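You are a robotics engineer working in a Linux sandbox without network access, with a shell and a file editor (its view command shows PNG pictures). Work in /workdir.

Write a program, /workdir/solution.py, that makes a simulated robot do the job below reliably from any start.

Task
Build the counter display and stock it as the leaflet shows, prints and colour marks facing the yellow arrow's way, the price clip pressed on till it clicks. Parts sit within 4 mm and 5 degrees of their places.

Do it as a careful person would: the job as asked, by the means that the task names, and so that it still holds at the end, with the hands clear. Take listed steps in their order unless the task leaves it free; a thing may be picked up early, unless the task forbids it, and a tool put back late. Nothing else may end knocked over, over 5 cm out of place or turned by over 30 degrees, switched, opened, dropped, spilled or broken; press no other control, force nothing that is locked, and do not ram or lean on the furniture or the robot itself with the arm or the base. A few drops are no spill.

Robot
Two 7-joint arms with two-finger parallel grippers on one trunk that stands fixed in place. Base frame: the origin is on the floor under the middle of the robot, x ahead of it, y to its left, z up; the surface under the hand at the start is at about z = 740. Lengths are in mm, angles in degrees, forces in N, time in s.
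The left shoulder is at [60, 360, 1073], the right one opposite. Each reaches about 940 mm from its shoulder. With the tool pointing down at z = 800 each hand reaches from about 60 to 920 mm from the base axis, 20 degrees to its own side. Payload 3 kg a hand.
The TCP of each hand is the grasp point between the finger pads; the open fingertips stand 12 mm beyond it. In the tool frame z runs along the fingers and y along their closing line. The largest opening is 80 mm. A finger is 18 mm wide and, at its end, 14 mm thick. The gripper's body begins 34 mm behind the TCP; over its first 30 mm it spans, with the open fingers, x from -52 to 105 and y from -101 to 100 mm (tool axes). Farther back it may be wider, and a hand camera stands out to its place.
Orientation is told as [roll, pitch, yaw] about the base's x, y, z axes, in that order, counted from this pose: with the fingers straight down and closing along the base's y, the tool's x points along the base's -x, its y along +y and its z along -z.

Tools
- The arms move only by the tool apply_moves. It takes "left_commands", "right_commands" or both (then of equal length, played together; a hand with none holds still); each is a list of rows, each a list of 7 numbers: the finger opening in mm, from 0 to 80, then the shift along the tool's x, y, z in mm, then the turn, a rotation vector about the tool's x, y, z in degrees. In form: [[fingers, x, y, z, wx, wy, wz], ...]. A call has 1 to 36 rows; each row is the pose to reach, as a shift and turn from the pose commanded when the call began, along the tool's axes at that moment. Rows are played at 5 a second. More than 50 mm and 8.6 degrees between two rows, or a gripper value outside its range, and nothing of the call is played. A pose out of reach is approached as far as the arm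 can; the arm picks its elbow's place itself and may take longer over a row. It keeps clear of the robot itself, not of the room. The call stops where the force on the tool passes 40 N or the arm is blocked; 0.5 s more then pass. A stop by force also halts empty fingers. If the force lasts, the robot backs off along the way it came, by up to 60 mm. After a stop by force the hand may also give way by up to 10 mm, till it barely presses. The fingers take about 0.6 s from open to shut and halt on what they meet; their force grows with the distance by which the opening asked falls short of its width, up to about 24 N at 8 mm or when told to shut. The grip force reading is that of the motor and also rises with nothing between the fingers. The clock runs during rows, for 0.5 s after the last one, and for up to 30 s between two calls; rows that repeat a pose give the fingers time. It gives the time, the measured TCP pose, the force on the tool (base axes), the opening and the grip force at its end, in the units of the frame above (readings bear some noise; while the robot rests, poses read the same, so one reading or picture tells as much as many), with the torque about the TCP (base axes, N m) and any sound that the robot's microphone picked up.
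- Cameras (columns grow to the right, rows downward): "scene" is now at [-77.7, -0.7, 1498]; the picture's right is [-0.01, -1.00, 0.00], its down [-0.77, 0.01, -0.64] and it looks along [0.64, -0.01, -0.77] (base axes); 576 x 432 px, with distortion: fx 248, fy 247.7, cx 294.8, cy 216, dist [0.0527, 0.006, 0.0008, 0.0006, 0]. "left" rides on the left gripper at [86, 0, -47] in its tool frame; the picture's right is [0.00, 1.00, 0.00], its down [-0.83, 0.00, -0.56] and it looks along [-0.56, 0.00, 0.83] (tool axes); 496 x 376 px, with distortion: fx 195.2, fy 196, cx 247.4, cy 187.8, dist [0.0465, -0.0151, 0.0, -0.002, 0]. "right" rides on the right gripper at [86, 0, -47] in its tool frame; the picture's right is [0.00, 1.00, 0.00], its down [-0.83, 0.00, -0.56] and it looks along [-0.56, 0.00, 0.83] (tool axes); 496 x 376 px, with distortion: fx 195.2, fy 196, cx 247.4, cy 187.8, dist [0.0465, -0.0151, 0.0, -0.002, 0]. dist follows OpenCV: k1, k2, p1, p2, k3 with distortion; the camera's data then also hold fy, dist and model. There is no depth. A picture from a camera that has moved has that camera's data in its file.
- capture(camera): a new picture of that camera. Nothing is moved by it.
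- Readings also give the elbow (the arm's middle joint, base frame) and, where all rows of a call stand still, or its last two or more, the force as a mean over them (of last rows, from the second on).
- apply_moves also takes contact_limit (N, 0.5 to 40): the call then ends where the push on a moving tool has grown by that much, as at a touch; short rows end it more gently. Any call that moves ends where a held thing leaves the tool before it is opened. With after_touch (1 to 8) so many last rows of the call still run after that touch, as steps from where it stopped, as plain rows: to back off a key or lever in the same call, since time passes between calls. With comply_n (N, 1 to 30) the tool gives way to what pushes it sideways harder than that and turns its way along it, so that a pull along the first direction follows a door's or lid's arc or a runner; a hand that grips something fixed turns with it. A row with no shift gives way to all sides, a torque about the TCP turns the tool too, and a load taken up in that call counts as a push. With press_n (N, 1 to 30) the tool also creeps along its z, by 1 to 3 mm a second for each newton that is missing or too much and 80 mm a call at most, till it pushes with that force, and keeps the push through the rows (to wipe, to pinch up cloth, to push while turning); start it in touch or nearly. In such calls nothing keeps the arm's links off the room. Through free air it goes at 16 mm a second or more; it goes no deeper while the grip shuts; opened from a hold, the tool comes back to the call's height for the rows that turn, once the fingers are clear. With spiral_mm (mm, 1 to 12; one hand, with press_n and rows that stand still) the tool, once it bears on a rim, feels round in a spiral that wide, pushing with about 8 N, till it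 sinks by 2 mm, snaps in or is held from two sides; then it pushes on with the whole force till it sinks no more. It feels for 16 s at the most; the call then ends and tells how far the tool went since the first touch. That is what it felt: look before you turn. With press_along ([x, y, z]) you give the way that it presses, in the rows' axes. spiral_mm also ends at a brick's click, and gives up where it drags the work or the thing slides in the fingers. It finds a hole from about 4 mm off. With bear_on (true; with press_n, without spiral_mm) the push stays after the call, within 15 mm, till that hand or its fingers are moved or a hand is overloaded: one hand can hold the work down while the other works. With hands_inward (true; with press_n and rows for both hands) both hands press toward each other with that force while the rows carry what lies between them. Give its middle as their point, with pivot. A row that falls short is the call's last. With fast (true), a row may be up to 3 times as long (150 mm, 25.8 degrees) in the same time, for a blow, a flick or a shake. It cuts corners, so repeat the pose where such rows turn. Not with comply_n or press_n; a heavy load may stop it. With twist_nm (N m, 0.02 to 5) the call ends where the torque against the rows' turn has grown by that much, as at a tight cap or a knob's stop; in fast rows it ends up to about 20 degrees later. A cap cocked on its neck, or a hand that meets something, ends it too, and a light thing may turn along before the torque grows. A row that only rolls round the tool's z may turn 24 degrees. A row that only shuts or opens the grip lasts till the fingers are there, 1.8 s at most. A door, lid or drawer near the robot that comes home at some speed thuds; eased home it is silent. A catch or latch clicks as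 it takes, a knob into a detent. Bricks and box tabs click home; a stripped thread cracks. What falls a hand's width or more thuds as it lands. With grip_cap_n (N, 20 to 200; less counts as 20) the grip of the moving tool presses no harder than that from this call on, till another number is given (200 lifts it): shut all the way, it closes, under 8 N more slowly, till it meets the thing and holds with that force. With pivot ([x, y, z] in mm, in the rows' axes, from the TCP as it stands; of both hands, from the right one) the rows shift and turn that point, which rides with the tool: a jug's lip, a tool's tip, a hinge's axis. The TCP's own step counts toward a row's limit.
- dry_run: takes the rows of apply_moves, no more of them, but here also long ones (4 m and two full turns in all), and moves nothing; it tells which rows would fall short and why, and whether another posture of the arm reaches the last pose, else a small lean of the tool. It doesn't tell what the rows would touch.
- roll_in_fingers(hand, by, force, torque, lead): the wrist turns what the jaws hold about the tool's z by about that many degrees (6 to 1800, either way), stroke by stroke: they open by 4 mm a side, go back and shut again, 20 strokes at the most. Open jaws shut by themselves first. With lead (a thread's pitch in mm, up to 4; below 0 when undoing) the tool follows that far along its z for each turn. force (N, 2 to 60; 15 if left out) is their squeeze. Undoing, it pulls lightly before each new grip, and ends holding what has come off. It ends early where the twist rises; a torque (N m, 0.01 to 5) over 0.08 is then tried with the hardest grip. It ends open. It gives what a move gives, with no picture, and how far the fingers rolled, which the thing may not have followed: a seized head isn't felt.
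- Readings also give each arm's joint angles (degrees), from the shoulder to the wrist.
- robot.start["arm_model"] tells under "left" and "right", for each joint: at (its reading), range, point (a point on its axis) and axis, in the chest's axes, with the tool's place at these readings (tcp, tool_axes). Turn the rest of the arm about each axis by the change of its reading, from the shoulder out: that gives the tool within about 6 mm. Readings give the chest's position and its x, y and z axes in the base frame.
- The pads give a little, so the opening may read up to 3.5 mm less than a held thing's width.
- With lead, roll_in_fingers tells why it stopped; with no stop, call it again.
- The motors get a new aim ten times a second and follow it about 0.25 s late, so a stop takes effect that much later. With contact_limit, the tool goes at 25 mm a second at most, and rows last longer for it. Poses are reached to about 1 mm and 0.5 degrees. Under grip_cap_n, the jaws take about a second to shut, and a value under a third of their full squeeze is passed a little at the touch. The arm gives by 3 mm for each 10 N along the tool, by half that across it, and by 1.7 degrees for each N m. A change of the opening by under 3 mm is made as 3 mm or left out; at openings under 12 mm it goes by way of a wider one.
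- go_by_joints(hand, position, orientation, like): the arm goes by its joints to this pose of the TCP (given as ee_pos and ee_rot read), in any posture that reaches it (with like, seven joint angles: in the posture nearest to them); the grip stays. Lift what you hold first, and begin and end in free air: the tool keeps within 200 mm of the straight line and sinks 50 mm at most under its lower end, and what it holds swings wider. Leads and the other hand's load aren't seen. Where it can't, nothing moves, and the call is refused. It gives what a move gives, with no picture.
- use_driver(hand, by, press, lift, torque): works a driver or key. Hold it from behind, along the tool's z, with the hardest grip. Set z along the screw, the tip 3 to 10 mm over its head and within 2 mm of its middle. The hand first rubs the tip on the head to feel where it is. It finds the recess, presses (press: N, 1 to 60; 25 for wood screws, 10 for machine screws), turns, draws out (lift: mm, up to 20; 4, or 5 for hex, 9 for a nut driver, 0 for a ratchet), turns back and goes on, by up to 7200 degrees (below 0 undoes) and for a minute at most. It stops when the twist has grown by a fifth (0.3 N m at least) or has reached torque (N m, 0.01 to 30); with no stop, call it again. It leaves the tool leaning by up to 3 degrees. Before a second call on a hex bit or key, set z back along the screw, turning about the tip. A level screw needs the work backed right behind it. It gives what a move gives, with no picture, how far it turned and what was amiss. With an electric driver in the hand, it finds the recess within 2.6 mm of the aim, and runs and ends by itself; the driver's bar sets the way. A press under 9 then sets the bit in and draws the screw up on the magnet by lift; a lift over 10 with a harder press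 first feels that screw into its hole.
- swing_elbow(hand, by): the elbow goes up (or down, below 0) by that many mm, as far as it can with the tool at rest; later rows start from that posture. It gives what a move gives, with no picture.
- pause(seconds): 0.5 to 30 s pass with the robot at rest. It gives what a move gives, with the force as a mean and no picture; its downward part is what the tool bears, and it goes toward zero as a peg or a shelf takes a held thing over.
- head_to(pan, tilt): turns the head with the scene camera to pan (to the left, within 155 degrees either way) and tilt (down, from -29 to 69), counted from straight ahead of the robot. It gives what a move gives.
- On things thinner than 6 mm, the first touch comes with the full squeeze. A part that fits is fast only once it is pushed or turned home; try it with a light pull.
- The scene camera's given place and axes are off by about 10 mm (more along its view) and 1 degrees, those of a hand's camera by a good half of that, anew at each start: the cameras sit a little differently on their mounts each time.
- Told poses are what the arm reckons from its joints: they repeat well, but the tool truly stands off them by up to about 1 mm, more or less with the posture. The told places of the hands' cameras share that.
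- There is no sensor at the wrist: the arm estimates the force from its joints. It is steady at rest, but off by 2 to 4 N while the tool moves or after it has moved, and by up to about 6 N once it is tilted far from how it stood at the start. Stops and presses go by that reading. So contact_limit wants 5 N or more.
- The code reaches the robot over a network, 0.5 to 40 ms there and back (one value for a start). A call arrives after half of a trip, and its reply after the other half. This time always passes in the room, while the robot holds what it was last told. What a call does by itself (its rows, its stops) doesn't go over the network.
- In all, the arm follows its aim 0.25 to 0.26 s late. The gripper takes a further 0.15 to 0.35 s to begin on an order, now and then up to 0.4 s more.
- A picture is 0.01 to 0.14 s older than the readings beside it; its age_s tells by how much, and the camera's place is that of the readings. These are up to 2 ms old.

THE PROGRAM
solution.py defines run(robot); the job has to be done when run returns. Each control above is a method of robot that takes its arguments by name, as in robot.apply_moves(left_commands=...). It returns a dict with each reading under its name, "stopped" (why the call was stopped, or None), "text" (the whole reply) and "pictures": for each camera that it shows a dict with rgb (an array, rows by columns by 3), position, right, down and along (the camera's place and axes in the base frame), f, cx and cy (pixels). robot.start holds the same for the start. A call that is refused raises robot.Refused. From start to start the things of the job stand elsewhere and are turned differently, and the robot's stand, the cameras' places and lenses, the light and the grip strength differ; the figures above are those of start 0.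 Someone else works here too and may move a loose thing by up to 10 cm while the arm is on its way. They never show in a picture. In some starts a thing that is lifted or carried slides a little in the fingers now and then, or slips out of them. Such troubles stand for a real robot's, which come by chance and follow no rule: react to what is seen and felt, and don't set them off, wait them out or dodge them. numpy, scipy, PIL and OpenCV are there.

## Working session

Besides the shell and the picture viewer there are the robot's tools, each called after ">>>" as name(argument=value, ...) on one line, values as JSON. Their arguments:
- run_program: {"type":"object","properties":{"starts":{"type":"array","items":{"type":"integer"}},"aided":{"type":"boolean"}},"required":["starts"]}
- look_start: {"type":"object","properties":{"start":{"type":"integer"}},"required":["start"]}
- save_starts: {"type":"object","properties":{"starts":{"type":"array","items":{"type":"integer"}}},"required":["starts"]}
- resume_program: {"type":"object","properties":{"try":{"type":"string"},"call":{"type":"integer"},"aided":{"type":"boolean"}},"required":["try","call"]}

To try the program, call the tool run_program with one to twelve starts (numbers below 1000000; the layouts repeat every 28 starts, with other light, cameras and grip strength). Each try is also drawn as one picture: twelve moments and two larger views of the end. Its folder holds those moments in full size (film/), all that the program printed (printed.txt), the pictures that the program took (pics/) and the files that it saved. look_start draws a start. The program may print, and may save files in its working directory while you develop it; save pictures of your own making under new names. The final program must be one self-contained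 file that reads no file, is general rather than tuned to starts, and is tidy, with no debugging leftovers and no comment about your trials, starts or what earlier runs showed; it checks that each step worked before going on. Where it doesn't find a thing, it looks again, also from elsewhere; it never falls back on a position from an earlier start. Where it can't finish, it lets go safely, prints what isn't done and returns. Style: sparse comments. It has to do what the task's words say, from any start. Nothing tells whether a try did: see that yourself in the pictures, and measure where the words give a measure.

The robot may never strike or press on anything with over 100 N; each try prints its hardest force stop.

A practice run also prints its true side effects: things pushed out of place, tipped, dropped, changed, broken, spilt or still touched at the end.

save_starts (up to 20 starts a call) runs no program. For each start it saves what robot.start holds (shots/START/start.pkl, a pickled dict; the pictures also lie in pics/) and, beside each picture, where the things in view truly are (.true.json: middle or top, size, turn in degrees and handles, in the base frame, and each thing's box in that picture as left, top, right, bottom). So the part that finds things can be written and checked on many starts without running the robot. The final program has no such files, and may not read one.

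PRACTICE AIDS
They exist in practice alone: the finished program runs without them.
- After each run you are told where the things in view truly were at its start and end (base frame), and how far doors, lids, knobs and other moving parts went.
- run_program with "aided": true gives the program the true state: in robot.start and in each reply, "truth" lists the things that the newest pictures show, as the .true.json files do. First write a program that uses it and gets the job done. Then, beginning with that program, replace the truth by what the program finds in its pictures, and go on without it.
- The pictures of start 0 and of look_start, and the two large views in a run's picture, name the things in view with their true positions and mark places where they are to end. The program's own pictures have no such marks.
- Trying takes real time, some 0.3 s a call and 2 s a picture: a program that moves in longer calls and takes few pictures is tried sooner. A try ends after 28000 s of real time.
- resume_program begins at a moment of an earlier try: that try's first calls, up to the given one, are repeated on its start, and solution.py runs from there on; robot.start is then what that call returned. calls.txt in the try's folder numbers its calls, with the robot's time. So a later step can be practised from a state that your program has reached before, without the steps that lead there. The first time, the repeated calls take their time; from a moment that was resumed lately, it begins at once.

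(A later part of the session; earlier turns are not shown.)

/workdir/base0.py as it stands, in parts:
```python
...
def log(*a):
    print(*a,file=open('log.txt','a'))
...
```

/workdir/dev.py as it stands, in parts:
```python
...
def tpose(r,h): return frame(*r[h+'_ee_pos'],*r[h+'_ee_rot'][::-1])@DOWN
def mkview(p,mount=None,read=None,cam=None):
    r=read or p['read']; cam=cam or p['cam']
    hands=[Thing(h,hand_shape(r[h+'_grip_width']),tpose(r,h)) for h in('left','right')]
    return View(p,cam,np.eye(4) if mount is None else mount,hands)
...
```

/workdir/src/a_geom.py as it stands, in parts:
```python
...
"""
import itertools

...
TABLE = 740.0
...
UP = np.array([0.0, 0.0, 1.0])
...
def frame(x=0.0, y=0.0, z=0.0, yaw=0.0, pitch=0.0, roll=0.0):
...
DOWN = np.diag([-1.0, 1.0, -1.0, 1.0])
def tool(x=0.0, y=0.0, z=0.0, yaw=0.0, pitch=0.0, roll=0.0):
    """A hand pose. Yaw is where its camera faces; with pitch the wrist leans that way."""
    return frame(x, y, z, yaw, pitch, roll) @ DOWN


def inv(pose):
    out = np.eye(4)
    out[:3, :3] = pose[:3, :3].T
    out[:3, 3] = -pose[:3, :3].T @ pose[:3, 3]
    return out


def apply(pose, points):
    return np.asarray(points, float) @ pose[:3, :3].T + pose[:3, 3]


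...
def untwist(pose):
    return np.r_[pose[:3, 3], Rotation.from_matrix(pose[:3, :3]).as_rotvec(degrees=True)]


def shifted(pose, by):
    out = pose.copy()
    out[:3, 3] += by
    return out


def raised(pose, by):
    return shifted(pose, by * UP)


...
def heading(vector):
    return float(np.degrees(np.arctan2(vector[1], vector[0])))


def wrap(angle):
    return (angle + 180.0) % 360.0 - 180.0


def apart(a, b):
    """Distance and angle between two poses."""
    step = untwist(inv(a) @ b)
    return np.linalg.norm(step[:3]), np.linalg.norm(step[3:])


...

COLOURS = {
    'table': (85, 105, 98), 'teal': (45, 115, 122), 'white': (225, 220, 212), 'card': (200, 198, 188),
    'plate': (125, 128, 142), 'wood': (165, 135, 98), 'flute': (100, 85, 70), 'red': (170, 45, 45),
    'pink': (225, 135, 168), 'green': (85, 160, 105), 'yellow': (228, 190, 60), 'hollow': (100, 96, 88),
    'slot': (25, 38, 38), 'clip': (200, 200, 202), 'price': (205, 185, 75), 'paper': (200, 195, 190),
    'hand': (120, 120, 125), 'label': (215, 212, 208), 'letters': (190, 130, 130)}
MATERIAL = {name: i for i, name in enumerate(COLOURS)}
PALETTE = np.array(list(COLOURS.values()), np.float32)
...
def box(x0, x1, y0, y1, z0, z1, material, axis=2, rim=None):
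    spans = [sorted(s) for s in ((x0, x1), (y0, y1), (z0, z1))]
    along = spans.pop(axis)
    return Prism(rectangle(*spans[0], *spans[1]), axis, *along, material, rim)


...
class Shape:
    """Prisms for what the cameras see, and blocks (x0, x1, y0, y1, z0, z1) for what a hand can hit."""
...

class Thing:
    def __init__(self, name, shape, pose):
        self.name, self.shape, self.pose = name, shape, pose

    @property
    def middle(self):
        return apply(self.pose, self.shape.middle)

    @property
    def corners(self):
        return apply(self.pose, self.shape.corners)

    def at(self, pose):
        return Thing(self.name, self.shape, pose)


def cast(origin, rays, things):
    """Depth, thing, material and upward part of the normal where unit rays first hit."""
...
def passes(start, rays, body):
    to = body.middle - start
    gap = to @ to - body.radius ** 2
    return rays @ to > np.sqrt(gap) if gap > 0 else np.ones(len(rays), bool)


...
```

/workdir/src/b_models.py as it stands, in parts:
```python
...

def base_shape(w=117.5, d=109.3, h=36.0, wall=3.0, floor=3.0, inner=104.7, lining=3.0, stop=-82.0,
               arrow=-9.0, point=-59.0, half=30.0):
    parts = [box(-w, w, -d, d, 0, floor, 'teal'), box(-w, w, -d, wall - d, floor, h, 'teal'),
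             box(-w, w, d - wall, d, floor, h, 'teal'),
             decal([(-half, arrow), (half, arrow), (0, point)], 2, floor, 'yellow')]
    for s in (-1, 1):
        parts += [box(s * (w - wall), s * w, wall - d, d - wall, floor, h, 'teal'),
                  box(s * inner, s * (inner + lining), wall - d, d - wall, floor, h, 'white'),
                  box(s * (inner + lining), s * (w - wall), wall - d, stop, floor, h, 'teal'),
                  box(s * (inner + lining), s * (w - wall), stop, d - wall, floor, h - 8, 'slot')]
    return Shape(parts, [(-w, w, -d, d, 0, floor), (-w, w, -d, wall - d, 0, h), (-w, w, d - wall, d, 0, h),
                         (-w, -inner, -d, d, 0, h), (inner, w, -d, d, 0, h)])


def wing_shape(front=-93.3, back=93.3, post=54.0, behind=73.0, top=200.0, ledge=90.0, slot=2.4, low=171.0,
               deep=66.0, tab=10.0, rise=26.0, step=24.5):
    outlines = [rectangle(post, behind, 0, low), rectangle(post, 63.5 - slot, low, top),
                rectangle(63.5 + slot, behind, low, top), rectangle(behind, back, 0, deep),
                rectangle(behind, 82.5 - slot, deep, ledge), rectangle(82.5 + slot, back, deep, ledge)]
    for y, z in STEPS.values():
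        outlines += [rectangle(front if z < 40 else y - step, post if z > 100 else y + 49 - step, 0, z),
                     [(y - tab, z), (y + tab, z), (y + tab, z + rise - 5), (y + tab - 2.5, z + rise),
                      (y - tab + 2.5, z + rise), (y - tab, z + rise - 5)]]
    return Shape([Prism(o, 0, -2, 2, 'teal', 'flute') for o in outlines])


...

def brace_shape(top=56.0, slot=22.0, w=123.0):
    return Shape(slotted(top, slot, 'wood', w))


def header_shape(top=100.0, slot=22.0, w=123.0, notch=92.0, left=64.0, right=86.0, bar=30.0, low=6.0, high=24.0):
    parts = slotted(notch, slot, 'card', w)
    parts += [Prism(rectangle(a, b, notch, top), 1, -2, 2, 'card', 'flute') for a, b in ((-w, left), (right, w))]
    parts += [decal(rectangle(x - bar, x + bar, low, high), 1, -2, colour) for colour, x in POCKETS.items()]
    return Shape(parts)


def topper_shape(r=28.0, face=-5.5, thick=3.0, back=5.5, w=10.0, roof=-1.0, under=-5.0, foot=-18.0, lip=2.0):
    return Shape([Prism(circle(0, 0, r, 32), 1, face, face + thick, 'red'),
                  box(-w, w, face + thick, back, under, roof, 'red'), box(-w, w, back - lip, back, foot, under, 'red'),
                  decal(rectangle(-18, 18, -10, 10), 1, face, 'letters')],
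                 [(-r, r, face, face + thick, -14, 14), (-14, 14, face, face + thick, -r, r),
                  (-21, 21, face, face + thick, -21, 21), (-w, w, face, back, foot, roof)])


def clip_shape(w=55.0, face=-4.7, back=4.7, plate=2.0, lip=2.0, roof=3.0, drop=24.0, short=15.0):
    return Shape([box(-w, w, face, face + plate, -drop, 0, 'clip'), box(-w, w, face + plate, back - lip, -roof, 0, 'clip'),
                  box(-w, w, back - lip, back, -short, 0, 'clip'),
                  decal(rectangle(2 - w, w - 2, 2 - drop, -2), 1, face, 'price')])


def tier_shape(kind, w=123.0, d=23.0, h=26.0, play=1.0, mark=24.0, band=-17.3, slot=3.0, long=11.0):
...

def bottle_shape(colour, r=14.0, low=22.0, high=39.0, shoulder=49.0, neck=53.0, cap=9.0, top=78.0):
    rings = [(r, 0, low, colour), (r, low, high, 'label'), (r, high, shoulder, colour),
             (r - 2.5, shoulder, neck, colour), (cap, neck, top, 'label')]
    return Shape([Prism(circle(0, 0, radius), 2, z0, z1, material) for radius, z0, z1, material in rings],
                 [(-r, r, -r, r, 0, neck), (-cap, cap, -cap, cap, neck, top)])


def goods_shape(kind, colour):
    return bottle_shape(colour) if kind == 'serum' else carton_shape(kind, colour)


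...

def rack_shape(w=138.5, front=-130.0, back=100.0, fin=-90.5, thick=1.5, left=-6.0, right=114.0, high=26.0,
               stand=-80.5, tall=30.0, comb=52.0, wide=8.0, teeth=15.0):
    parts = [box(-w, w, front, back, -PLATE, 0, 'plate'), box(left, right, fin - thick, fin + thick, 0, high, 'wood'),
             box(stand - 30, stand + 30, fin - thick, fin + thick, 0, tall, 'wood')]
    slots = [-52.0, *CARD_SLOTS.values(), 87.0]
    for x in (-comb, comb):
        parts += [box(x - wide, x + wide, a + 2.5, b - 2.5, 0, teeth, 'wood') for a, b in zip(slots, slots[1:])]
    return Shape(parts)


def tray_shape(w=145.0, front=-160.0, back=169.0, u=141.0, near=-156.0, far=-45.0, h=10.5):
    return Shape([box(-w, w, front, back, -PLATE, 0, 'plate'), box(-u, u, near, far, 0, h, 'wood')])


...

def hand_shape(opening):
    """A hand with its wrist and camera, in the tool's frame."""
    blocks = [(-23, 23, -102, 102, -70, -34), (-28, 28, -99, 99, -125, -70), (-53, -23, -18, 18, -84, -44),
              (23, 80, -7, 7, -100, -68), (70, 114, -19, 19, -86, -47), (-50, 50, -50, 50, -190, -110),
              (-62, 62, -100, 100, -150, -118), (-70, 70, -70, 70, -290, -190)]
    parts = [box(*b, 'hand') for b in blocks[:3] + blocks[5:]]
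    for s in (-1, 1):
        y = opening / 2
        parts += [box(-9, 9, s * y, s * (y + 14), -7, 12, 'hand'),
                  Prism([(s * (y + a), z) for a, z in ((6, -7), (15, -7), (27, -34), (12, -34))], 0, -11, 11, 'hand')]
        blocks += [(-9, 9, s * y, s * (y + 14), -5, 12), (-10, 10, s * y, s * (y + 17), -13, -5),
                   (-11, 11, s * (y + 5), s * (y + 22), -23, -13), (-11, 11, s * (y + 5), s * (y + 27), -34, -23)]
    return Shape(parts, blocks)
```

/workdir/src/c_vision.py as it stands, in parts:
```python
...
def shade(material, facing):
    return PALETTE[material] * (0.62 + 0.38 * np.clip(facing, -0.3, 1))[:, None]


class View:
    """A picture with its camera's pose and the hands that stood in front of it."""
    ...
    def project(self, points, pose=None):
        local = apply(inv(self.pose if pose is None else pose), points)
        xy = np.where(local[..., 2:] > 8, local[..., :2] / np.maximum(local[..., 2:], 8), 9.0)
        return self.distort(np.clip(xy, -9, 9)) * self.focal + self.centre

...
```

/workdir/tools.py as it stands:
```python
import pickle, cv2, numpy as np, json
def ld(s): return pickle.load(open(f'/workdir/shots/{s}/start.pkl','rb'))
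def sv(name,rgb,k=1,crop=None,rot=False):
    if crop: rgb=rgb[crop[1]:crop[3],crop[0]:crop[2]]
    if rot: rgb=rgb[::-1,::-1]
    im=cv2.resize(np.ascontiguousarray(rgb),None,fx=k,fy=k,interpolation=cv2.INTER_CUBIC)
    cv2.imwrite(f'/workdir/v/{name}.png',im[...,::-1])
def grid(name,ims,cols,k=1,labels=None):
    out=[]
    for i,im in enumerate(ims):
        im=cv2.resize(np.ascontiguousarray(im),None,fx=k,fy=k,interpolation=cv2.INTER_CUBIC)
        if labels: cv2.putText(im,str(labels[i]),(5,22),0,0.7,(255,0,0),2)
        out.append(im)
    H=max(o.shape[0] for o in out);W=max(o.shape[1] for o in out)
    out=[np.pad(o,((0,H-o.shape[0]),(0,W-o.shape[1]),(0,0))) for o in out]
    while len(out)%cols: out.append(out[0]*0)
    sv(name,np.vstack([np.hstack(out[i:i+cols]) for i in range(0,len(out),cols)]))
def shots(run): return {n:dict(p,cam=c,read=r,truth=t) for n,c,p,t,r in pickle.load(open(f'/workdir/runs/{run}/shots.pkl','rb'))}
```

View /workdir/v/a.png

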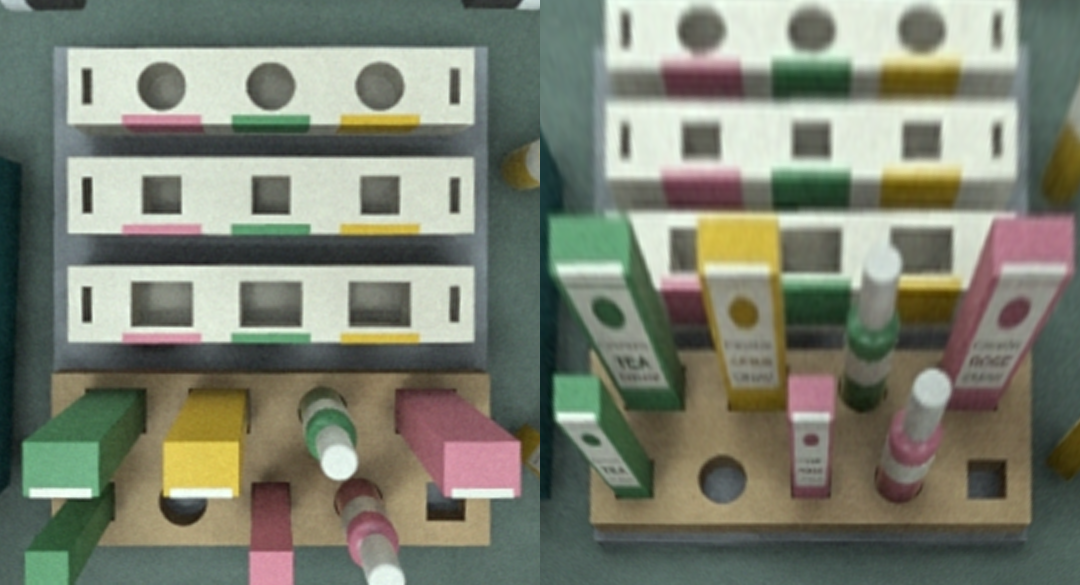

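```bash
cd /workdir; python - <<'E'
import re
a=open('src/a_geom.py').read()
i=a.index('COLOURS = {'); j=a.index('MATERIAL =')
a=a[:i]+'''COLOURS = {
    'table': (85, 105, 98), 'teal': (44, 102, 104), 'white': (210, 220, 205), 'card': (190, 198, 182),
    'plate': (102, 110, 118), 'wood': (138, 122, 90), 'flute': (74, 66, 52), 'red': (145, 48, 42),
    'pink': (200, 140, 156), 'green': (94, 158, 110), 'yellow': (200, 183, 60), 'hollow': (92, 95, 84),
    'slot': (28, 36, 34), 'clip': (175, 185, 178), 'price': (195, 183, 75), 'paper': (195, 203, 190),
    'hand': (90, 100, 100), 'label': (220, 232, 218), 'letters': (200, 165, 158)}
'''+a[j:]
open('src/a_geom.py','w').write(a)
b=open('src/b_models.py').read()
b=b.replace("w=117.5, d=109.3, h=36.0, wall=3.0, floor=3.0, inner=104.7, lining=3.0, stop=-82.0,\n               arrow=-9.0","w=117.8, d=110.2, h=36.0, wall=3.2, floor=3.0, inner=104.7, lining=2.6, stop=-82.5,\n               arrow=-8.6")
b=b.replace("front=-93.3, back=93.3, post=54.0, behind=73.0, top=200.0, ledge=90.0, slot=2.4, low=171.0,\n               deep=66.0","front=-93.1, back=93.9, post=54.1, behind=72.9, top=200.0, ledge=89.0, slot=2.7, low=170.0,\n               deep=64.0")
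b=b.replace("top=56.0, slot=22.0","top=56.0, slot=24.0").replace("top=100.0, slot=22.0, w=123.0, notch=92.0, left=64.0, right=86.0","top=100.0, slot=24.0, w=123.0, notch=92.0, left=63.0, right=87.0")
b=b.replace("r=28.0, face=-5.5, thick=3.0, back=5.5, w=10.0, roof=-1.0, under=-5.0, foot=-18.0, lip=2.0","r=27.8, face=-5.4, thick=3.0, back=5.5, w=10.0, roof=-2.0, under=-7.0, foot=-25.0, lip=3.0")
b=b.replace("face=-4.7, back=4.7, plate=2.0, lip=2.0","face=-4.5, back=4.5, plate=2.2, lip=2.2")
b=b.replace('''def bottle_shape(colour, r=14.0, low=22.0, high=39.0, shoulder=49.0, neck=53.0, cap=9.0, top=78.0):
    rings = [(r, 0, low, colour), (r, low, high, 'label'), (r, high, shoulder, colour),
             (r - 2.5, shoulder, neck, colour), (cap, neck, top, 'label')]''','''def bottle_shape(colour, r=13.8, low=29.6, high=44.4, neck=52.4, cap=8.9, top=77.8):
    rings = [(r, 0, low, colour), (r, low, high, 'label'), (r, high, neck, colour), (cap, neck, top, 'label')]''')
b=b.replace("w=138.5, front=-130.0, back=100.0, fin=-90.5, thick=1.5, left=-6.0, right=114.0, high=26.0,\n               stand=-80.5, tall=30.0, comb=52.0","w=139.5, front=-129.7, back=100.0, fin=-90.0, thick=2.0, left=-5.0, right=115.0, high=25.7,\n               stand=-80.0, tall=29.0, comb=50.0")
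b=b.replace("u=141.0, near=-156.0, far=-45.0, h=10.5","u=140.0, near=-155.0, far=-45.0, h=12.0")
open('src/b_models.py','w').write(b)
c=open('src/c_vision.py').read()
c=c.replace("(0.62 + 0.38 * np.clip(facing, -0.3, 1))[:, None]","(0.56 + 0.44 * np.clip(facing, -0.3, 1))[..., None]")
open('src/c_vision.py','w').write(c)
E
cat > src/e_arm.py <<'E'


# ---------------------------------------------------------------- the arms

CAMERA = np.array([86.0, 0.0, -47.0])
CAMERA_DIP = 56.0


class Arm:
    """One arm: its kinematics, its latest readings and what it holds."""

    def __init__(self, name, start):
        self.name, self.side = name, 1 if name == 'left' else -1
        model = start['arm_model'][name]
        chest, rest = np.eye(4), np.eye(4)
        chest[:3, :3], chest[:3, 3] = np.array(start['chest axes']).T, start['chest position']
        rest[:3, :3], rest[:3, 3] = np.array(model['tool_axes']).T, model['tcp']
        self.rest, self.zero = chest @ rest, np.array(model['at'])
        self.points, self.axes = apply(chest, model['point']), np.array(model['axis']) @ chest[:3, :3].T
        self.axes /= np.linalg.norm(self.axes, axis=1)[:, None]
        self.cross = np.cross(np.eye(3), self.axes[:, None])
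        self.low, self.high = np.array(model['range']).T
        self.shoulder = self.points[0]
        self.mount = np.eye(4)
        self.held = self.grip = None
        self.asked = start[f'{name}_grip_width']
        self.read(start)

    def read(self, reply):
        self.pose = tool(*reply[f'{self.name}_ee_pos'], *reply[f'{self.name}_ee_rot'][::-1])
        self.joints = np.array(reply[f'{self.name}_joint angles'], float)
        self.opening = reply[f'{self.name}_grip_width']
        self.force = np.array(reply[f'{self.name}_wrist_force'], float)
        if self.held:
            self.held.pose = self.pose @ self.grip

    def hand(self, pose=None, opening=None):
        opening = self.opening if opening is None else opening
        return Thing(self.name, hand_shape(round(opening)), self.pose if pose is None else pose)

    def links(self, joints):
        """The tool's pose and each joint's point and axis."""
        angle = np.radians(joints - self.zero)[:, None, None]
        turns = np.tile(np.eye(4), (7, 1, 1))
        turns[:, :3, :3] += np.sin(angle) * self.cross + (1 - np.cos(angle)) * self.cross @ self.cross
        turns[:, :3, 3] = self.points - (turns[:, :3, :3] @ self.points[..., None])[..., 0]
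        for i in range(1, 7):
            turns[i] = turns[i - 1] @ turns[i]
        spin = turns[:, :3, :3]
        return (turns[6] @ self.rest, (spin @ self.points[..., None])[..., 0] + turns[:, :3, 3],
                (spin @ self.axes[..., None])[..., 0])

    def forearm(self, joints):
        _, points, _ = self.links(joints)
        span = points[4] - points[3]
        length = np.linalg.norm(span)
        return Thing('forearm', forearm_shape(round(length)),
                     frame(*points[3], heading(span), -np.degrees(np.arcsin(span[2] / length))))

    def angles(self, pose):
        """Yaw, pitch and roll of a hand pose, with the yaw wound as the last joint can take it."""
        roll, pitch, yaw = Rotation.from_matrix((pose @ DOWN)[:3, :3]).as_euler('xyz', degrees=True)
        middle = heading(apply(pose, [0, 0, -150]) - self.shoulder) - 45 * self.side
        return np.array([middle + wrap(yaw - middle), pitch, roll])

    def posture(self, pose):
        """Joint angles that reach the pose with the elbow up, or None, and how strained they are."""
        ahead = heading(apply(pose, [0, 0, -150]) - self.shoulder)
        joints = np.array([-self.side * ahead, 15, 0, 110, 0, 60, self.side * (self.angles(pose)[0] - ahead)], float)
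        for _ in range(40):
            now, points, axes = self.links(joints)
            error = np.r_[(pose[:3, 3] - now[:3, 3]) / 300,
                          cv2.Rodrigues(pose[:3, :3] @ now[:3, :3].T)[0].ravel()]
            near = np.exp((self.low - joints) / 9), np.exp((joints - self.high) / 9)
            if np.abs(error).max() < 0.002:
                return joints, float((near[0] + near[1]).sum() * 4 + (joints[2] / 70) ** 2 + (joints[4] / 110) ** 2)
            jacobian = np.r_[np.cross(axes, now[:3, 3] - points).T / 300, axes.T]
            ease = 1 / (1 + 12 * (near[0] + near[1]))
            inverse = (jacobian * ease).T @ np.linalg.inv((jacobian * ease) @ jacobian.T + 1e-3 * np.eye(6))
            wish = 0.25 * (near[0] - near[1]) - 0.2 * np.radians(joints) * [0, 0, 1, 0, 0, 0, 0]
            step = np.degrees(inverse @ (error - jacobian @ wish) + wish)
            joints = np.clip(joints + step * min(1, 25 / np.abs(step).max()), self.low + 3, self.high - 3)
        return None, np.inf

    def glide(self, start, end, share):
        """A pose on the way between two, turning the way that the wrist can."""
        first, last = self.angles(start), self.angles(end)
        return tool(*(start[:3, 3] + share * (end[:3, 3] - start[:3, 3])), *(first + share * (last - first)))

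    def steps(self, poses, length, turn):
        """The way through some poses, cut into steps no longer than these."""
        out = []
        for start, end in zip(poses, poses[1:]):
            first, last = self.angles(start), self.angles(end)
            count = int(np.ceil(max(np.linalg.norm(end[:3, 3] - start[:3, 3]) / length,
                                    np.abs(last - first).sum() / turn, 1e-3)))
            out += [tool(*(start[:3, 3] + s * (end[:3, 3] - start[:3, 3])), *(first + s * (last - first)))
                    for s in np.arange(1, count + 1) / count]
        return out


def watching(target, distance, azimuth, dip):
    """The hand pose whose camera looks at the target."""
    pose = tool(0, 0, 0, azimuth, dip - CAMERA_DIP)
    return shifted(pose, target - distance * frame(0, 0, 0, azimuth, dip)[:3, 0] - apply(pose, CAMERA))
E
python - <<'E'
b=open('/workdir/src/b_models.py').read()
b=b.replace("def hand_shape(opening):","@functools.cache\ndef forearm_shape(length):\n    return Shape([box(-60, length + 60, -75, 75, -70, 70, 'hand')])\n\n\n@functools.cache\ndef hand_shape(opening):")
open('/workdir/src/b_models.py','w').write(b)
a=open('/workdir/src/a_geom.py').read()
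a=a.replace("import itertools","import functools\nimport itertools")
open('/workdir/src/a_geom.py','w').write(a)
d=open('/workdir/dev.py').read().replace("hand_shape(r[h+'_grip_width'])","hand_shape(round(r[h+'_grip_width']))")
open('/workdir/dev.py','w').write(d)
E
python -c "
from dev import *
S=shots('005_start0'); st=ld(0); A={h:Arm(h,st) for h in('left','right')}
for n,p in list(S.items())[:52:3]:
    h=p['cam'];r=p['read']; P=tpose(r,h); t=time.time(); q,c=A[h].posture(P); t=time.time()-t
    print(n,np.round(r[h+'_joint angles']).astype(int),None if q is None else q.round().astype(int),'%.2f %.3f'%(c,t),np.round(apart(A[h].links(np.array(r[h+'_joint angles']))[0],P),1))
"
```

```text
l0 [ 20  16  14 110  10  75  30] [ 31  16   2 110  13  75  27] 0.02 0.002 [0.5 0.2]
l3 [ 24   6   8 130  -7  44 -83] [ 34   6  -1 130  -5  44 -84] 0.03 0.001 [0.5 0. ]
l6 [ 30  31   6 107 -33  68 -34] [ 40  31  -5 107 -27  66 -38] 0.07 0.001 [0.6 0.1]
l9 [ 43  24  -7 118  24  69  21] [ 33  24   3 119  20  68  24] 0.04 0.001 [0.7 0.1]
l12 [ 35   6 -10 158  -7  12  32] [ 26   6  -2 157 -10  12  34] 0.68 0.001 [0.3 0.1]
l15 [ 38   5 -13 151  25  23  82] [ 21   5   3 152  22  23  84] 0.47 0.001 [0.7 0.1]
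l18 [-34 -64  89 172  96  51 -38] None inf 0.005 [0.7 0.1]
l21 [-105  -42   94  107   27  104  -30] [  5   9   0 109  -1  96  -2] 0.00 0.001 [0.6 0. ]
l24 [-72 -80  71 141  61  86  48] [ 13 -18   0 147 -13  53 104] 1.00 0.001 [0.2 0.1]
l27 [ -62    0   52  125    6   64 -154] [ -12    0    1  125    6   64 -154] 0.03 0.000 [0.5 0.1]
r2 [ 6 37  3 95  3 82  8] [ 8 37  0 95  5 82  7] 0.01 0.001 [0.4 0.1]
r5 [  6   3   1 135  -6  43 -78] [  8   3  -1 135  -6  43 -78] 0.05 0.000 [0.6 0.2]
r8 [-31 -98  65 174  71  91 -25] None inf 0.004 [0.3 0. ]
r11 [ -44  -34   62  154   41   47 -195] [  15  -18    0  157   -2   37 -164] 0.61 0.001 [0.6 0.1]
r14 [-73 -33  75 167  67  35 -59] None inf 0.004 [0.7 0. ]
r17 [  70  -98  -67  151  -71  107 -209] [-13 -29   1 159   3  52  93] 0.98 0.001 [0.3 0.1]
r20 [  92  -62 -104  124  -55   57  -71] [ -19   18    5  127   22   41 -122] 0.07 0.001 [1.  0.1]
r23 [141 -53 -91 122 -58  75 -14] [ 39   6  -1 126  -4  50 -49] 0.02 0.000 [0.4 0.1]
```

```bash
cd /workdir; cat > src/d_search.py <<'E'


# ---------------------------------------------------------------- finding things

UPRIGHT = [frame()]


def lying(shape, *turns):
    """The poses in which a shape lies on a level top, for some (pitch, roll)."""
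    poses = [frame(0, 0, 0, 0, pitch, roll) for pitch, roll in turns]
    return [raised(pose, -apply(pose, shape.corners)[:, 2].min()) for pose in poses]


@functools.cache
def surface(shape):
    """Points that stand for a shape's outside: place, normal times area, and material."""
    body = Thing('', shape, frame(0, 0, 9000))
    random = np.random.default_rng(0)
    out = []
    for axis, sign in itertools.product(range(3), (-1, 1)):
        normal = sign * np.eye(3)[axis]
        aims = random.uniform(shape.low, shape.high, (1500, 3)) + 9000 * UP
        eye = body.middle + 8000 * normal
        rays = (aims - eye) / np.linalg.norm(aims - eye, axis=1)[:, None]
        depth, owner, material, _ = cast(eye, rays, [body])
        area = np.delete(shape.high - shape.low, axis).prod() / len(rays)
        for kind in np.unique(material[owner == 0]):
            hits = np.flatnonzero((owner == 0) & (material == kind))
            some = hits[:int(np.sqrt(len(hits) * area) * 14 / shape.radius) + 2]
            out += [np.r_[eye + depth[i] * rays[i] - 9000 * UP, normal * area * len(hits) / len(some), kind]
                    for i in some]
    out = np.array(out)
    return out[:, :3], out[:, 3:6], out[:, 6].astype(int)


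def agreement(seen, expected):
    """As likeness, for logarithms of colours, and less forgiving of what is too bright."""
    ratio = seen - expected
    level = ratio.mean(-1)
    tint = (ratio * ratio).sum(-1) - 3 * level * level
    return np.exp(-tint / 0.045 - (level / np.where(level > 0, 0.55, 0.8)) ** 2)


def logarithm(colours):
    return np.log(np.maximum(colours, 0) + 15).astype(np.float32)


class Evidence:
    """A view, and how far the things known so far account for its pixels."""

    def __init__(self, view, known, stride=2):
        self.view, self.stride, self.eye = view, stride, view.pose[:3, 3]
        self.pixels = np.mgrid[0:view.size[0]:stride, 0:view.size[1]:stride].reshape(2, -1).T
        self.rows = len(range(0, view.size[1], stride))
        self.rays = view.rays(self.pixels)
        self.logs = logarithm(cv2.GaussianBlur(view.image, (0, 0), 0.7))
        self.seen = self.logs[self.pixels[:, 1], self.pixels[:, 0]]
        self.depth, _, material, facing = cast(self.eye, self.rays, [*known, *view.hands])
        self.known = agreement(self.seen, logarithm(shade(material, facing)))
        self.depth[material == MATERIAL['hand']] = 0

    def gain(self, thing, keep=False):
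        """How many more pixels are accounted for with this thing, and how many it covers."""
        index = np.flatnonzero(passes(self.eye, self.rays, thing.bounds))
        depth, owner, material, facing = cast(self.eye, self.rays[index], [thing])
        front = (owner == 0) & (depth < self.depth[index] + 0.5)
        index = index[front]
        fits = agreement(self.seen[index], logarithm(shade(material[front], facing[front])))
        gained = float((fits - self.known[index]).sum())
        if keep:
            self.depth[index], self.known[index] = depth[front], fits
        return np.array([gained, len(index)]) * self.stride ** 2

    def guess(self, shape, poses):
        """A quick gain for many poses of a shape."""
        points, areas, materials = surface(shape)
        turn = poses[:, :3, :3].transpose(0, 2, 1)
        points, areas = points @ turn + poses[:, None, :3, 3], areas @ turn
        to_eye = self.eye - points
        distance = np.linalg.norm(to_eye, axis=2)
        size = (areas * to_eye).sum(2) / distance ** 3 * self.view.focal.prod()
        pose, point = np.nonzero(size > 0)
        pixels = np.rint(self.view.project(points[pose, point])).astype(int)
        inside = self.view.inside(pixels, 0)
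        pose, point, pixels = pose[inside], point[inside], pixels[inside]
        cell = pixels[:, 0] // self.stride * self.rows + pixels[:, 1] // self.stride
        areas = areas[pose, point]
        expected = logarithm(shade(materials[point], areas[:, 2] / np.linalg.norm(areas, axis=1)))
        gain = agreement(self.logs[pixels[:, 1], pixels[:, 0]], expected) - self.known[cell] - 0.1
        return np.bincount(pose, gain * size[pose, point] * (distance[pose, point] < self.depth[cell] + 6), len(poses))


def candidates(evidence, shape, key, rests, floor, near, reach, count=4, seeds=1500):
    """The likeliest poses of a shape within reach of a point, grown from stray pixels of its key material."""
    random = np.random.default_rng(1)
    points, _, materials = surface(shape)
    points, rests = points[materials == MATERIAL[key]], np.array(rests)
    colour = logarithm(PALETTE[MATERIAL[key]] * 0.75)

    def poses_of(states):
        x, y, yaw, rest = states.T
        poses = rests[rest.astype(int)]
        spin = np.tile(np.eye(4), (len(states), 1, 1))
        spin[:, :3, :3] = Rotation.from_euler('z', yaw[:, None], degrees=True).as_matrix()
        spin[:, :3, 3] = np.c_[x, y, floor(states[:, :2])]
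        spin[:, :2, 3] -= (spin[:, :2, :3] @ (poses[:, :3] @ np.r_[shape.middle, 1])[..., None])[..., 0]
        return spin @ poses

    def scores(states):
        poses = poses_of(states)
        return sum(e.guess(shape, poses) for e in evidence) - 1e6 * (np.hypot(*(states[:, :2] - near[:2]).T) > reach)

    found = []
    for e in evidence:
        weight = np.maximum(agreement(e.seen, colour) - e.known - 0.15, 0) * (e.depth > 0) * (e.rays[:, 2] < -0.2)
        if not weight.any():
            continue
        rays = e.rays[random.choice(len(weight), 8 * seeds, p=weight / weight.sum(dtype=float))]
        states = np.c_[np.tile(near[:2], (len(rays), 1)), random.uniform(-180, 180, len(rays)),
                       random.integers(len(rests), size=len(rays))]
        poses = poses_of(states)
        spots = (poses[:, :3, :3] @ random.choice(points, len(rays))[..., None])[..., 0] + poses[:, :3, 3]
        states[:, :2] += (e.eye + rays * ((spots[:, 2] - e.eye[2]) / rays[:, 2])[:, None] - spots)[:, :2]
        found.append(states[np.hypot(*(states[:, :2] - near[:2]).T) < reach][:seeds // len(evidence)])
    states = np.vstack(found + [np.zeros((0, 4))])
    if not len(states):
        return []
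    size = min(shape.radius, 90)
    for keep, spread in ((40, 1.0), (30, 0.7), (20, 0.45), (14, 0.3), (12, 0.2), (10, 0.12)):
        states = distinct(states, scores(states), size * 0.3, 25, keep)
        trials = np.repeat(states[:, None], 24, 1)
        trials[:, 1:, :3] += random.normal(size=(len(states), 23, 3)) * spread * [size * 0.2, size * 0.2, 16]
        trials[:, 1:4, :3] = states[:, None, :3] + np.outer([90, 180, 270], [0, 0, 1])
        trials[:, 4:7, 3] = random.integers(len(rests), size=(len(states), 3))
        states = trials.reshape(-1, 4)
    return list(poses_of(distinct(states, scores(states), size * 0.3, 25, count)))


def distinct(states, scores, shift, turn, count):
    states = states[np.argsort(-scores)]
    out = []
    while len(states) and len(out) < count:
        out.append(states[0])
        step = states - states[0]
        states = states[(np.hypot(*step[:, :2].T) > shift) | (abs(wrap(step[:, 2])) > turn) | (step[:, 3] != 0)]
    return np.array(out)
E
python - <<'E'
a=open('/workdir/src/a_geom.py').read()
a=a.replace('''    def at(self, pose):''','''    @property
    def bounds(self):
        return Ball(self.middle, self.shape.radius)

    def at(self, pose):''').replace('class Thing:',"Ball = collections.namedtuple('Ball', 'middle radius')\n\n\nclass Thing:").replace("import functools","import collections\nimport functools")
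open('/workdir/src/a_geom.py','w').write(a)
E
cat > t4.py <<'E'
from dev import *
sh=base_shape(); print(len(surface(sh)[0]),len(surface(tier_shape('cream'))[0]),len(surface(goods_shape('cream','pink'))[0]))
for s in range(0,28):
    st=ld(s); T={t['name']:t for t in json.load(open(f'shots/{s}/pics/000_scene.true.json'))['things']}
    t=time.time()
    vs=[mkview(st['pictures'][c],read=st,cam=c) for c in ('left','right')]
    ev=[Evidence(v,[]) for v in vs]; t1=time.time()-t
    C=candidates(ev,sh,'teal',UPRIGHT,lambda xy:np.full(len(xy),TABLE),np.array([500,0.]),500)
    g=[sum(e.gain(Thing('',sh,P)) for e in ev) for P in C]; P=C[int(np.argmax([x[0] for x in g]))]
    b=T['display base']; print(s,np.round(P[:2,3]-b['centre'][:2]),round(wrap(heading(P[:,0])-b['yaw'])),[int(x[0]) for x in g],int(g[0][1]),'%.2f %.2f'%(t1,time.time()-t))
E
python t4.py
```

```text
93 86 102
0 [14. -2.] 0 [17421, 20677, 9851, 15262] 37300 0.10 0.30
1 [-1.  2.] 178 [12647, 8566, 7882, 6432] 22108 0.10 0.28
2 [-3. -9.] -2 [25789, 25424, 34982, 30807] 51448 0.09 0.31
3 [ 8. -9.] 172 [-673, 452, -2198, -2259] 11364 0.09 0.24
4 [-0. -4.] -3 [15527, 15503, 15705, 18392] 39036 0.09 0.30
5 [-11.  -3.] -6 [17024, 4884, 12266, 8119] 40648 0.09 0.31
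6 [-3.  8.] -179 [15763, 14836, 11372, 17227] 38084 0.09 0.31
7 [10. -1.] 176 [5937, 1941, 3038, 2170] 22048 0.09 0.26
8 [-2. -5.] -2 [14566, 6013, 17842, 14361] 37820 0.09 0.32
9 [-21. -13.] -175 [20078, 16327, 18713, 21005] 39712 0.10 0.30
10 [ 3. -3.] -3 [18111, 17056, 17064, 22933] 32012 0.09 0.31
11 [-17.   5.] -173 [3703, 3476, 5397, -1811] 14024 0.11 0.27
12 [21. -3.] -178 [17755, 19596, 19307, 17300] 41592 0.09 0.30
13 [14. 11.] 178 [16241, 12443, 15460, 12544] 37376 0.09 0.30
14 [-17.  -1.] -93 [5643, 6274, 8395, 9728] 26932 0.09 0.29
15 [-22.  -5.] 84 [10578, 8378, 11562, 10960] 29188 0.10 0.30
16 [8. 2.] 0 [16400, 14206, 19735, 18083] 30788 0.09 0.30
17 [-9. -4.] 89 [14251, 16027, 9604, 10589] 39204 0.10 0.33
18 [3. 4.] 0 [28522, 24454, 20825, 18457] 46176 0.09 0.32
19 [ -9. -16.] -81 [23812, 22179, 21745, 18766] 46584 0.09 0.30
20 [ -4. -10.] -80 [13376, 18672, 12631, 14487] 46132 0.09 0.28
21 [ -2. -14.] -84 [12762, 13323, 17334, 16480] 36192 0.09 0.28
22 [  2. -10.] -180 [15706, 19056, 13231, 17320] 34164 0.09 0.28
23 [4. 9.] 1 [19816, 12695, 13373, 11244] 31440 0.09 0.28
24 [-2. -7.] 4 [18171, 24118, 15479, 20754] 39964 0.09 0.30
25 [16.  0.] -102 [10439, 15218, 13472, 15786] 39180 0.09 0.30
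26 [-3. -3.] -5 [15582, 10488, 10743, 12665] 29956 0.09 0.30
27 [-4. -5.] -176 [17392, 19883, 14845, 15003] 35108 0.09 0.28
```

```bash
cd /workdir; cat > src/f_cell.py <<'E'


# ---------------------------------------------------------------- moving about

class Trouble(Exception):
    """A step can't go on as planned."""


class Cell:
    """The robot and what is known of the things around it."""

    def __init__(self, robot):
        self.robot = robot
        self.left, self.right = self.arms = [Arm(name, robot.start) for name in ('left', 'right')]
        self.things = []
        self.reply = robot.start

    def other(self, arm):
        return self.right if arm is self.left else self.left

    def note(self, reply):
        self.reply = reply
        for arm in self.arms:
            arm.read(reply)
        return reply['stopped']

    def rows(self, arm, poses):
        return [[float(arm.asked), *map(float, untwist(inv(arm.pose) @ pose))] for pose in poses]

    def move(self, arm, *poses, step=45.0, rest=1, **options):
        """Goes straight from pose to pose. Gives why it stopped, if it did."""
        way = arm.steps([arm.pose, *poses], step, 8.0) + [poses[-1]] * rest
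        for start in range(0, len(way), 36):
            rows = self.rows(arm, way[start:start + 36])
            stopped = self.note(self.robot.apply_moves(**{f'{arm.name}_commands': rows}, **options))
            if stopped:
                return stopped
        return None

    def fingers(self, arm, opening):
        arm.asked = opening
        rows = [[float(opening), 0, 0, 0, 0, 0, 0]] * 2
        self.note(self.robot.apply_moves(**{f'{arm.name}_commands': rows}))

    def picture(self, arm):
        picture = self.robot.capture(camera=arm.name)['pictures'][arm.name]
        hands = [a.hand() for a in self.arms] + [self.other(arm).forearm(self.other(arm).joints)]
        return View(picture, arm.name, arm.mount, hands)
E
cat > devrun.py <<'E'


# ---- dev wrapper
import pickle as _pk, time as _tm
np.set_printoptions(precision=1,suppress=True,linewidth=200)
_LOG=open('log.txt','a')
def log(*a): print(*a,file=_LOG,flush=True)
def pstr(P):
    r=Rotation.from_matrix(P[:3,:3]).as_euler('xyz',degrees=True)
    return '(%.1f %.1f %.1f | %.1f %.1f %.1f)'%(*P[:3,3],r[2],r[1],r[0])
class Spy:
    def __init__(s,r): s.r=r; s.start=r.start; s.Refused=r.Refused; s.n=0; s.last=r.start; s.np=0
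    def __getattr__(s,name):
        f=getattr(s.r,name)
        def g(**kw):
            t=_tm.time(); o=f(**kw); s.n+=1
            if name=='capture':
                p=dict(o['pictures'][kw['camera']]); p['rgb']=np.array(p['rgb']); p['cam']=kw['camera']; p['truth']=o.get('truth')
                p['read']={k:v for k,v in s.last.items() if k not in('pictures','text','truth')}
                _pk.dump(p,open('p%03d.pkl'%s.np,'wb')); log('#%d capture %s -> p%03d'%(s.n,kw['camera'],s.np)); s.np+=1
            elif name=='dry_run': log('#%d dry'%s.n,o['text'][:150].replace('\n',' '))
            else:
                s.last=o; h=kw.get('hand') or ('left' if 'left_commands' in kw else 'right')
                snd=[l for l in o['text'].split('\n') if 'sound' in l.lower() or 'microph' in l.lower()]
                log('#%d %s %s t%.0f n%d'%(s.n,name[:5],h[0],o['time'],len(kw.get(h+'_commands',[]))),o[h+'_ee_pos'],o[h+'_ee_rot'][::-1],'w',o[h+'_grip_width'],'F',o[h+'_wrist_force'],{k:v for k,v in kw.items() if 'commands' not in k and k not in('position','orientation','like')} or '',(o['stopped'] or '')[:110],*snd)
            return o
        return g
E
cat > build.py <<'E'
import sys,glob
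src=''.join(open(f).read() for f in sorted(glob.glob('/workdir/src/[a-y]_*.py')))
if len(sys.argv)>1: src+=open('/workdir/devrun.py').read()+''.join(open(f).read() for f in sys.argv[1:])
else: src+=open('/workdir/src/z_run.py').read()
open('/workdir/solution.py','w').write(src); compile(src,'solution.py','exec'); print(len(src.split('\n')),'lines')
E
cat > x1.py <<'E'
def run(robot):
    c=Cell(Spy(robot)); a=c.left
    t=_tm.time(); o=robot.dry_run(left_commands=c.rows(a,[tool(500,100,900),tool(900,-300,900),tool(500,100,900,90)])); log(_tm.time()-t,{k:v for k,v in o.items() if k!='pictures'})
    t=_tm.time(); o=robot.dry_run(left_commands=c.rows(a,[tool(500,100,900),tool(500,100,900,-100),tool(500,100,900,-200),tool(300,300,900,-100,-20)])); log(_tm.time()-t,o['text'])
    t=_tm.time(); o=robot.dry_run(left_commands=c.rows(a,[tool(500,100,900)])); log(_tm.time()-t,o['text'])
    for g in (tool(500,100,1000,-60,10),tool(480,30,900,20,-15),tool(480,30,880,20,-15),tool(600,130,950,-130,0)):
        t=_tm.time(); c.move(a,g,rest=0); log(_tm.time()-t,'err',untwist(inv(g)@a.pose))
        c.note(robot.pause(seconds=.5)); log('  paused',untwist(inv(g)@a.pose),a.force)
        for i in range(3):
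            c.move(a,g,rest=0); log('  corr',untwist(inv(g)@a.pose))
    o=robot.capture(camera='left'); log(list(o),o['text'])
    g=tool(450,400,1100,0,0); q,_=a.posture(g); log(a.joints,q)
    t=_tm.time(); c.note(c.robot.go_by_joints(hand='left',position=list(g[:3,3]),orientation=[0,0,0],like=list(map(float,q)))); log(_tm.time()-t,c.reply['text'])
    for w in (0,30,27,52,80,10): c.fingers(a,w)
    for lim in (5,5,6,6,8): 
        c.move(a,raised(a.pose,-40),contact_limit=lim,rest=0); c.move(a,raised(a.pose,40))
    c.move(a,raised(a.pose,-10),press_n=5,rest=0); log(c.reply['text'])
E
python build.py x1.py
```

```text
981 lines
```

>>> run_program(starts=[0])

```text
start 0: the program ran to its end; ended at 51 s after 42 calls; force stops 0; side effects: none; picture: runs/007_start0/film.png
truly, at the start (base frame, mm): display base middle [482.0, 32.0, 758.0], turned -92.0 degrees; stepped wing middle [484.0, 394.0, 849.0], turned -97.0 degrees; stepped wing middle [479.0, 360.0, 849.0], turned -97.0 degrees; back brace middle [470.0, 290.0, 777.0], turned -7.0 degrees; header card middle [475.0, 325.0, 799.0], turned -7.0 degrees; round topper middle [384.0, 245.0, 785.0], turned -7.0 degrees; lip balm tier middle [562.0, -260.0, 762.0], turned -90.0 degrees; lip balm carton middle [368.0, -260.0, 785.0], turned -90.0 degrees; lip balm carton middle [368.0, -148.0, 785.0], turned -90.0 degrees; lip balm carton middle [395.0, -436.0, 776.0], turned 140.0 degrees; serum tier middle [628.0, -260.0, 762.0], turned -90.0 degrees; serum bottle middle [368.0, -316.0, 788.0], turned -90.0 degrees; serum bottle middle [426.0, -293.0, 788.0], turned -90.0 degrees; serum bottle middle [584.0, -431.0, 779.0], turned -147.0 degrees; cream tier middle [496.0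, -260.0, 762.0], turned -90.0 degrees; cream carton middle [426.0, -359.0, 791.0], turned -90.0 degrees
truly, at the end (base frame, mm): display base middle [482.0, 32.0, 758.0], turned -92.0 degrees; stepped wing middle [484.0, 394.0, 849.0], turned -97.0 degrees; stepped wing middle [479.0, 360.0, 849.0], turned -97.0 degrees; back brace middle [470.0, 290.0, 777.0], turned -7.0 degrees; header card middle [475.0, 325.0, 799.0], turned -7.0 degrees; round topper middle [384.0, 245.0, 785.0], turned -7.0 degrees; lip balm tier middle [562.0, -260.0, 762.0], turned -90.0 degrees; lip balm carton middle [368.0, -260.0, 785.0], turned -90.0 degrees; lip balm carton middle [368.0, -148.0, 785.0], turned -90.0 degrees; lip balm carton middle [395.0, -436.0, 776.0], turned 140.0 degrees; serum tier middle [628.0, -260.0, 762.0], turned -90.0 degrees; serum bottle middle [368.0, -316.0, 788.0], turned -90.0 degrees; serum bottle middle [426.0, -293.0, 788.0], turned -90.0 degrees; serum bottle middle [584.0, -431.0, 779.0], turned -147.0 degrees; cream tier middle [496.0, -260.0, 762.0], turned -90.0 degrees; cream carton middle [426.0, -359.0, 791.0], turned -90.0 degrees
```

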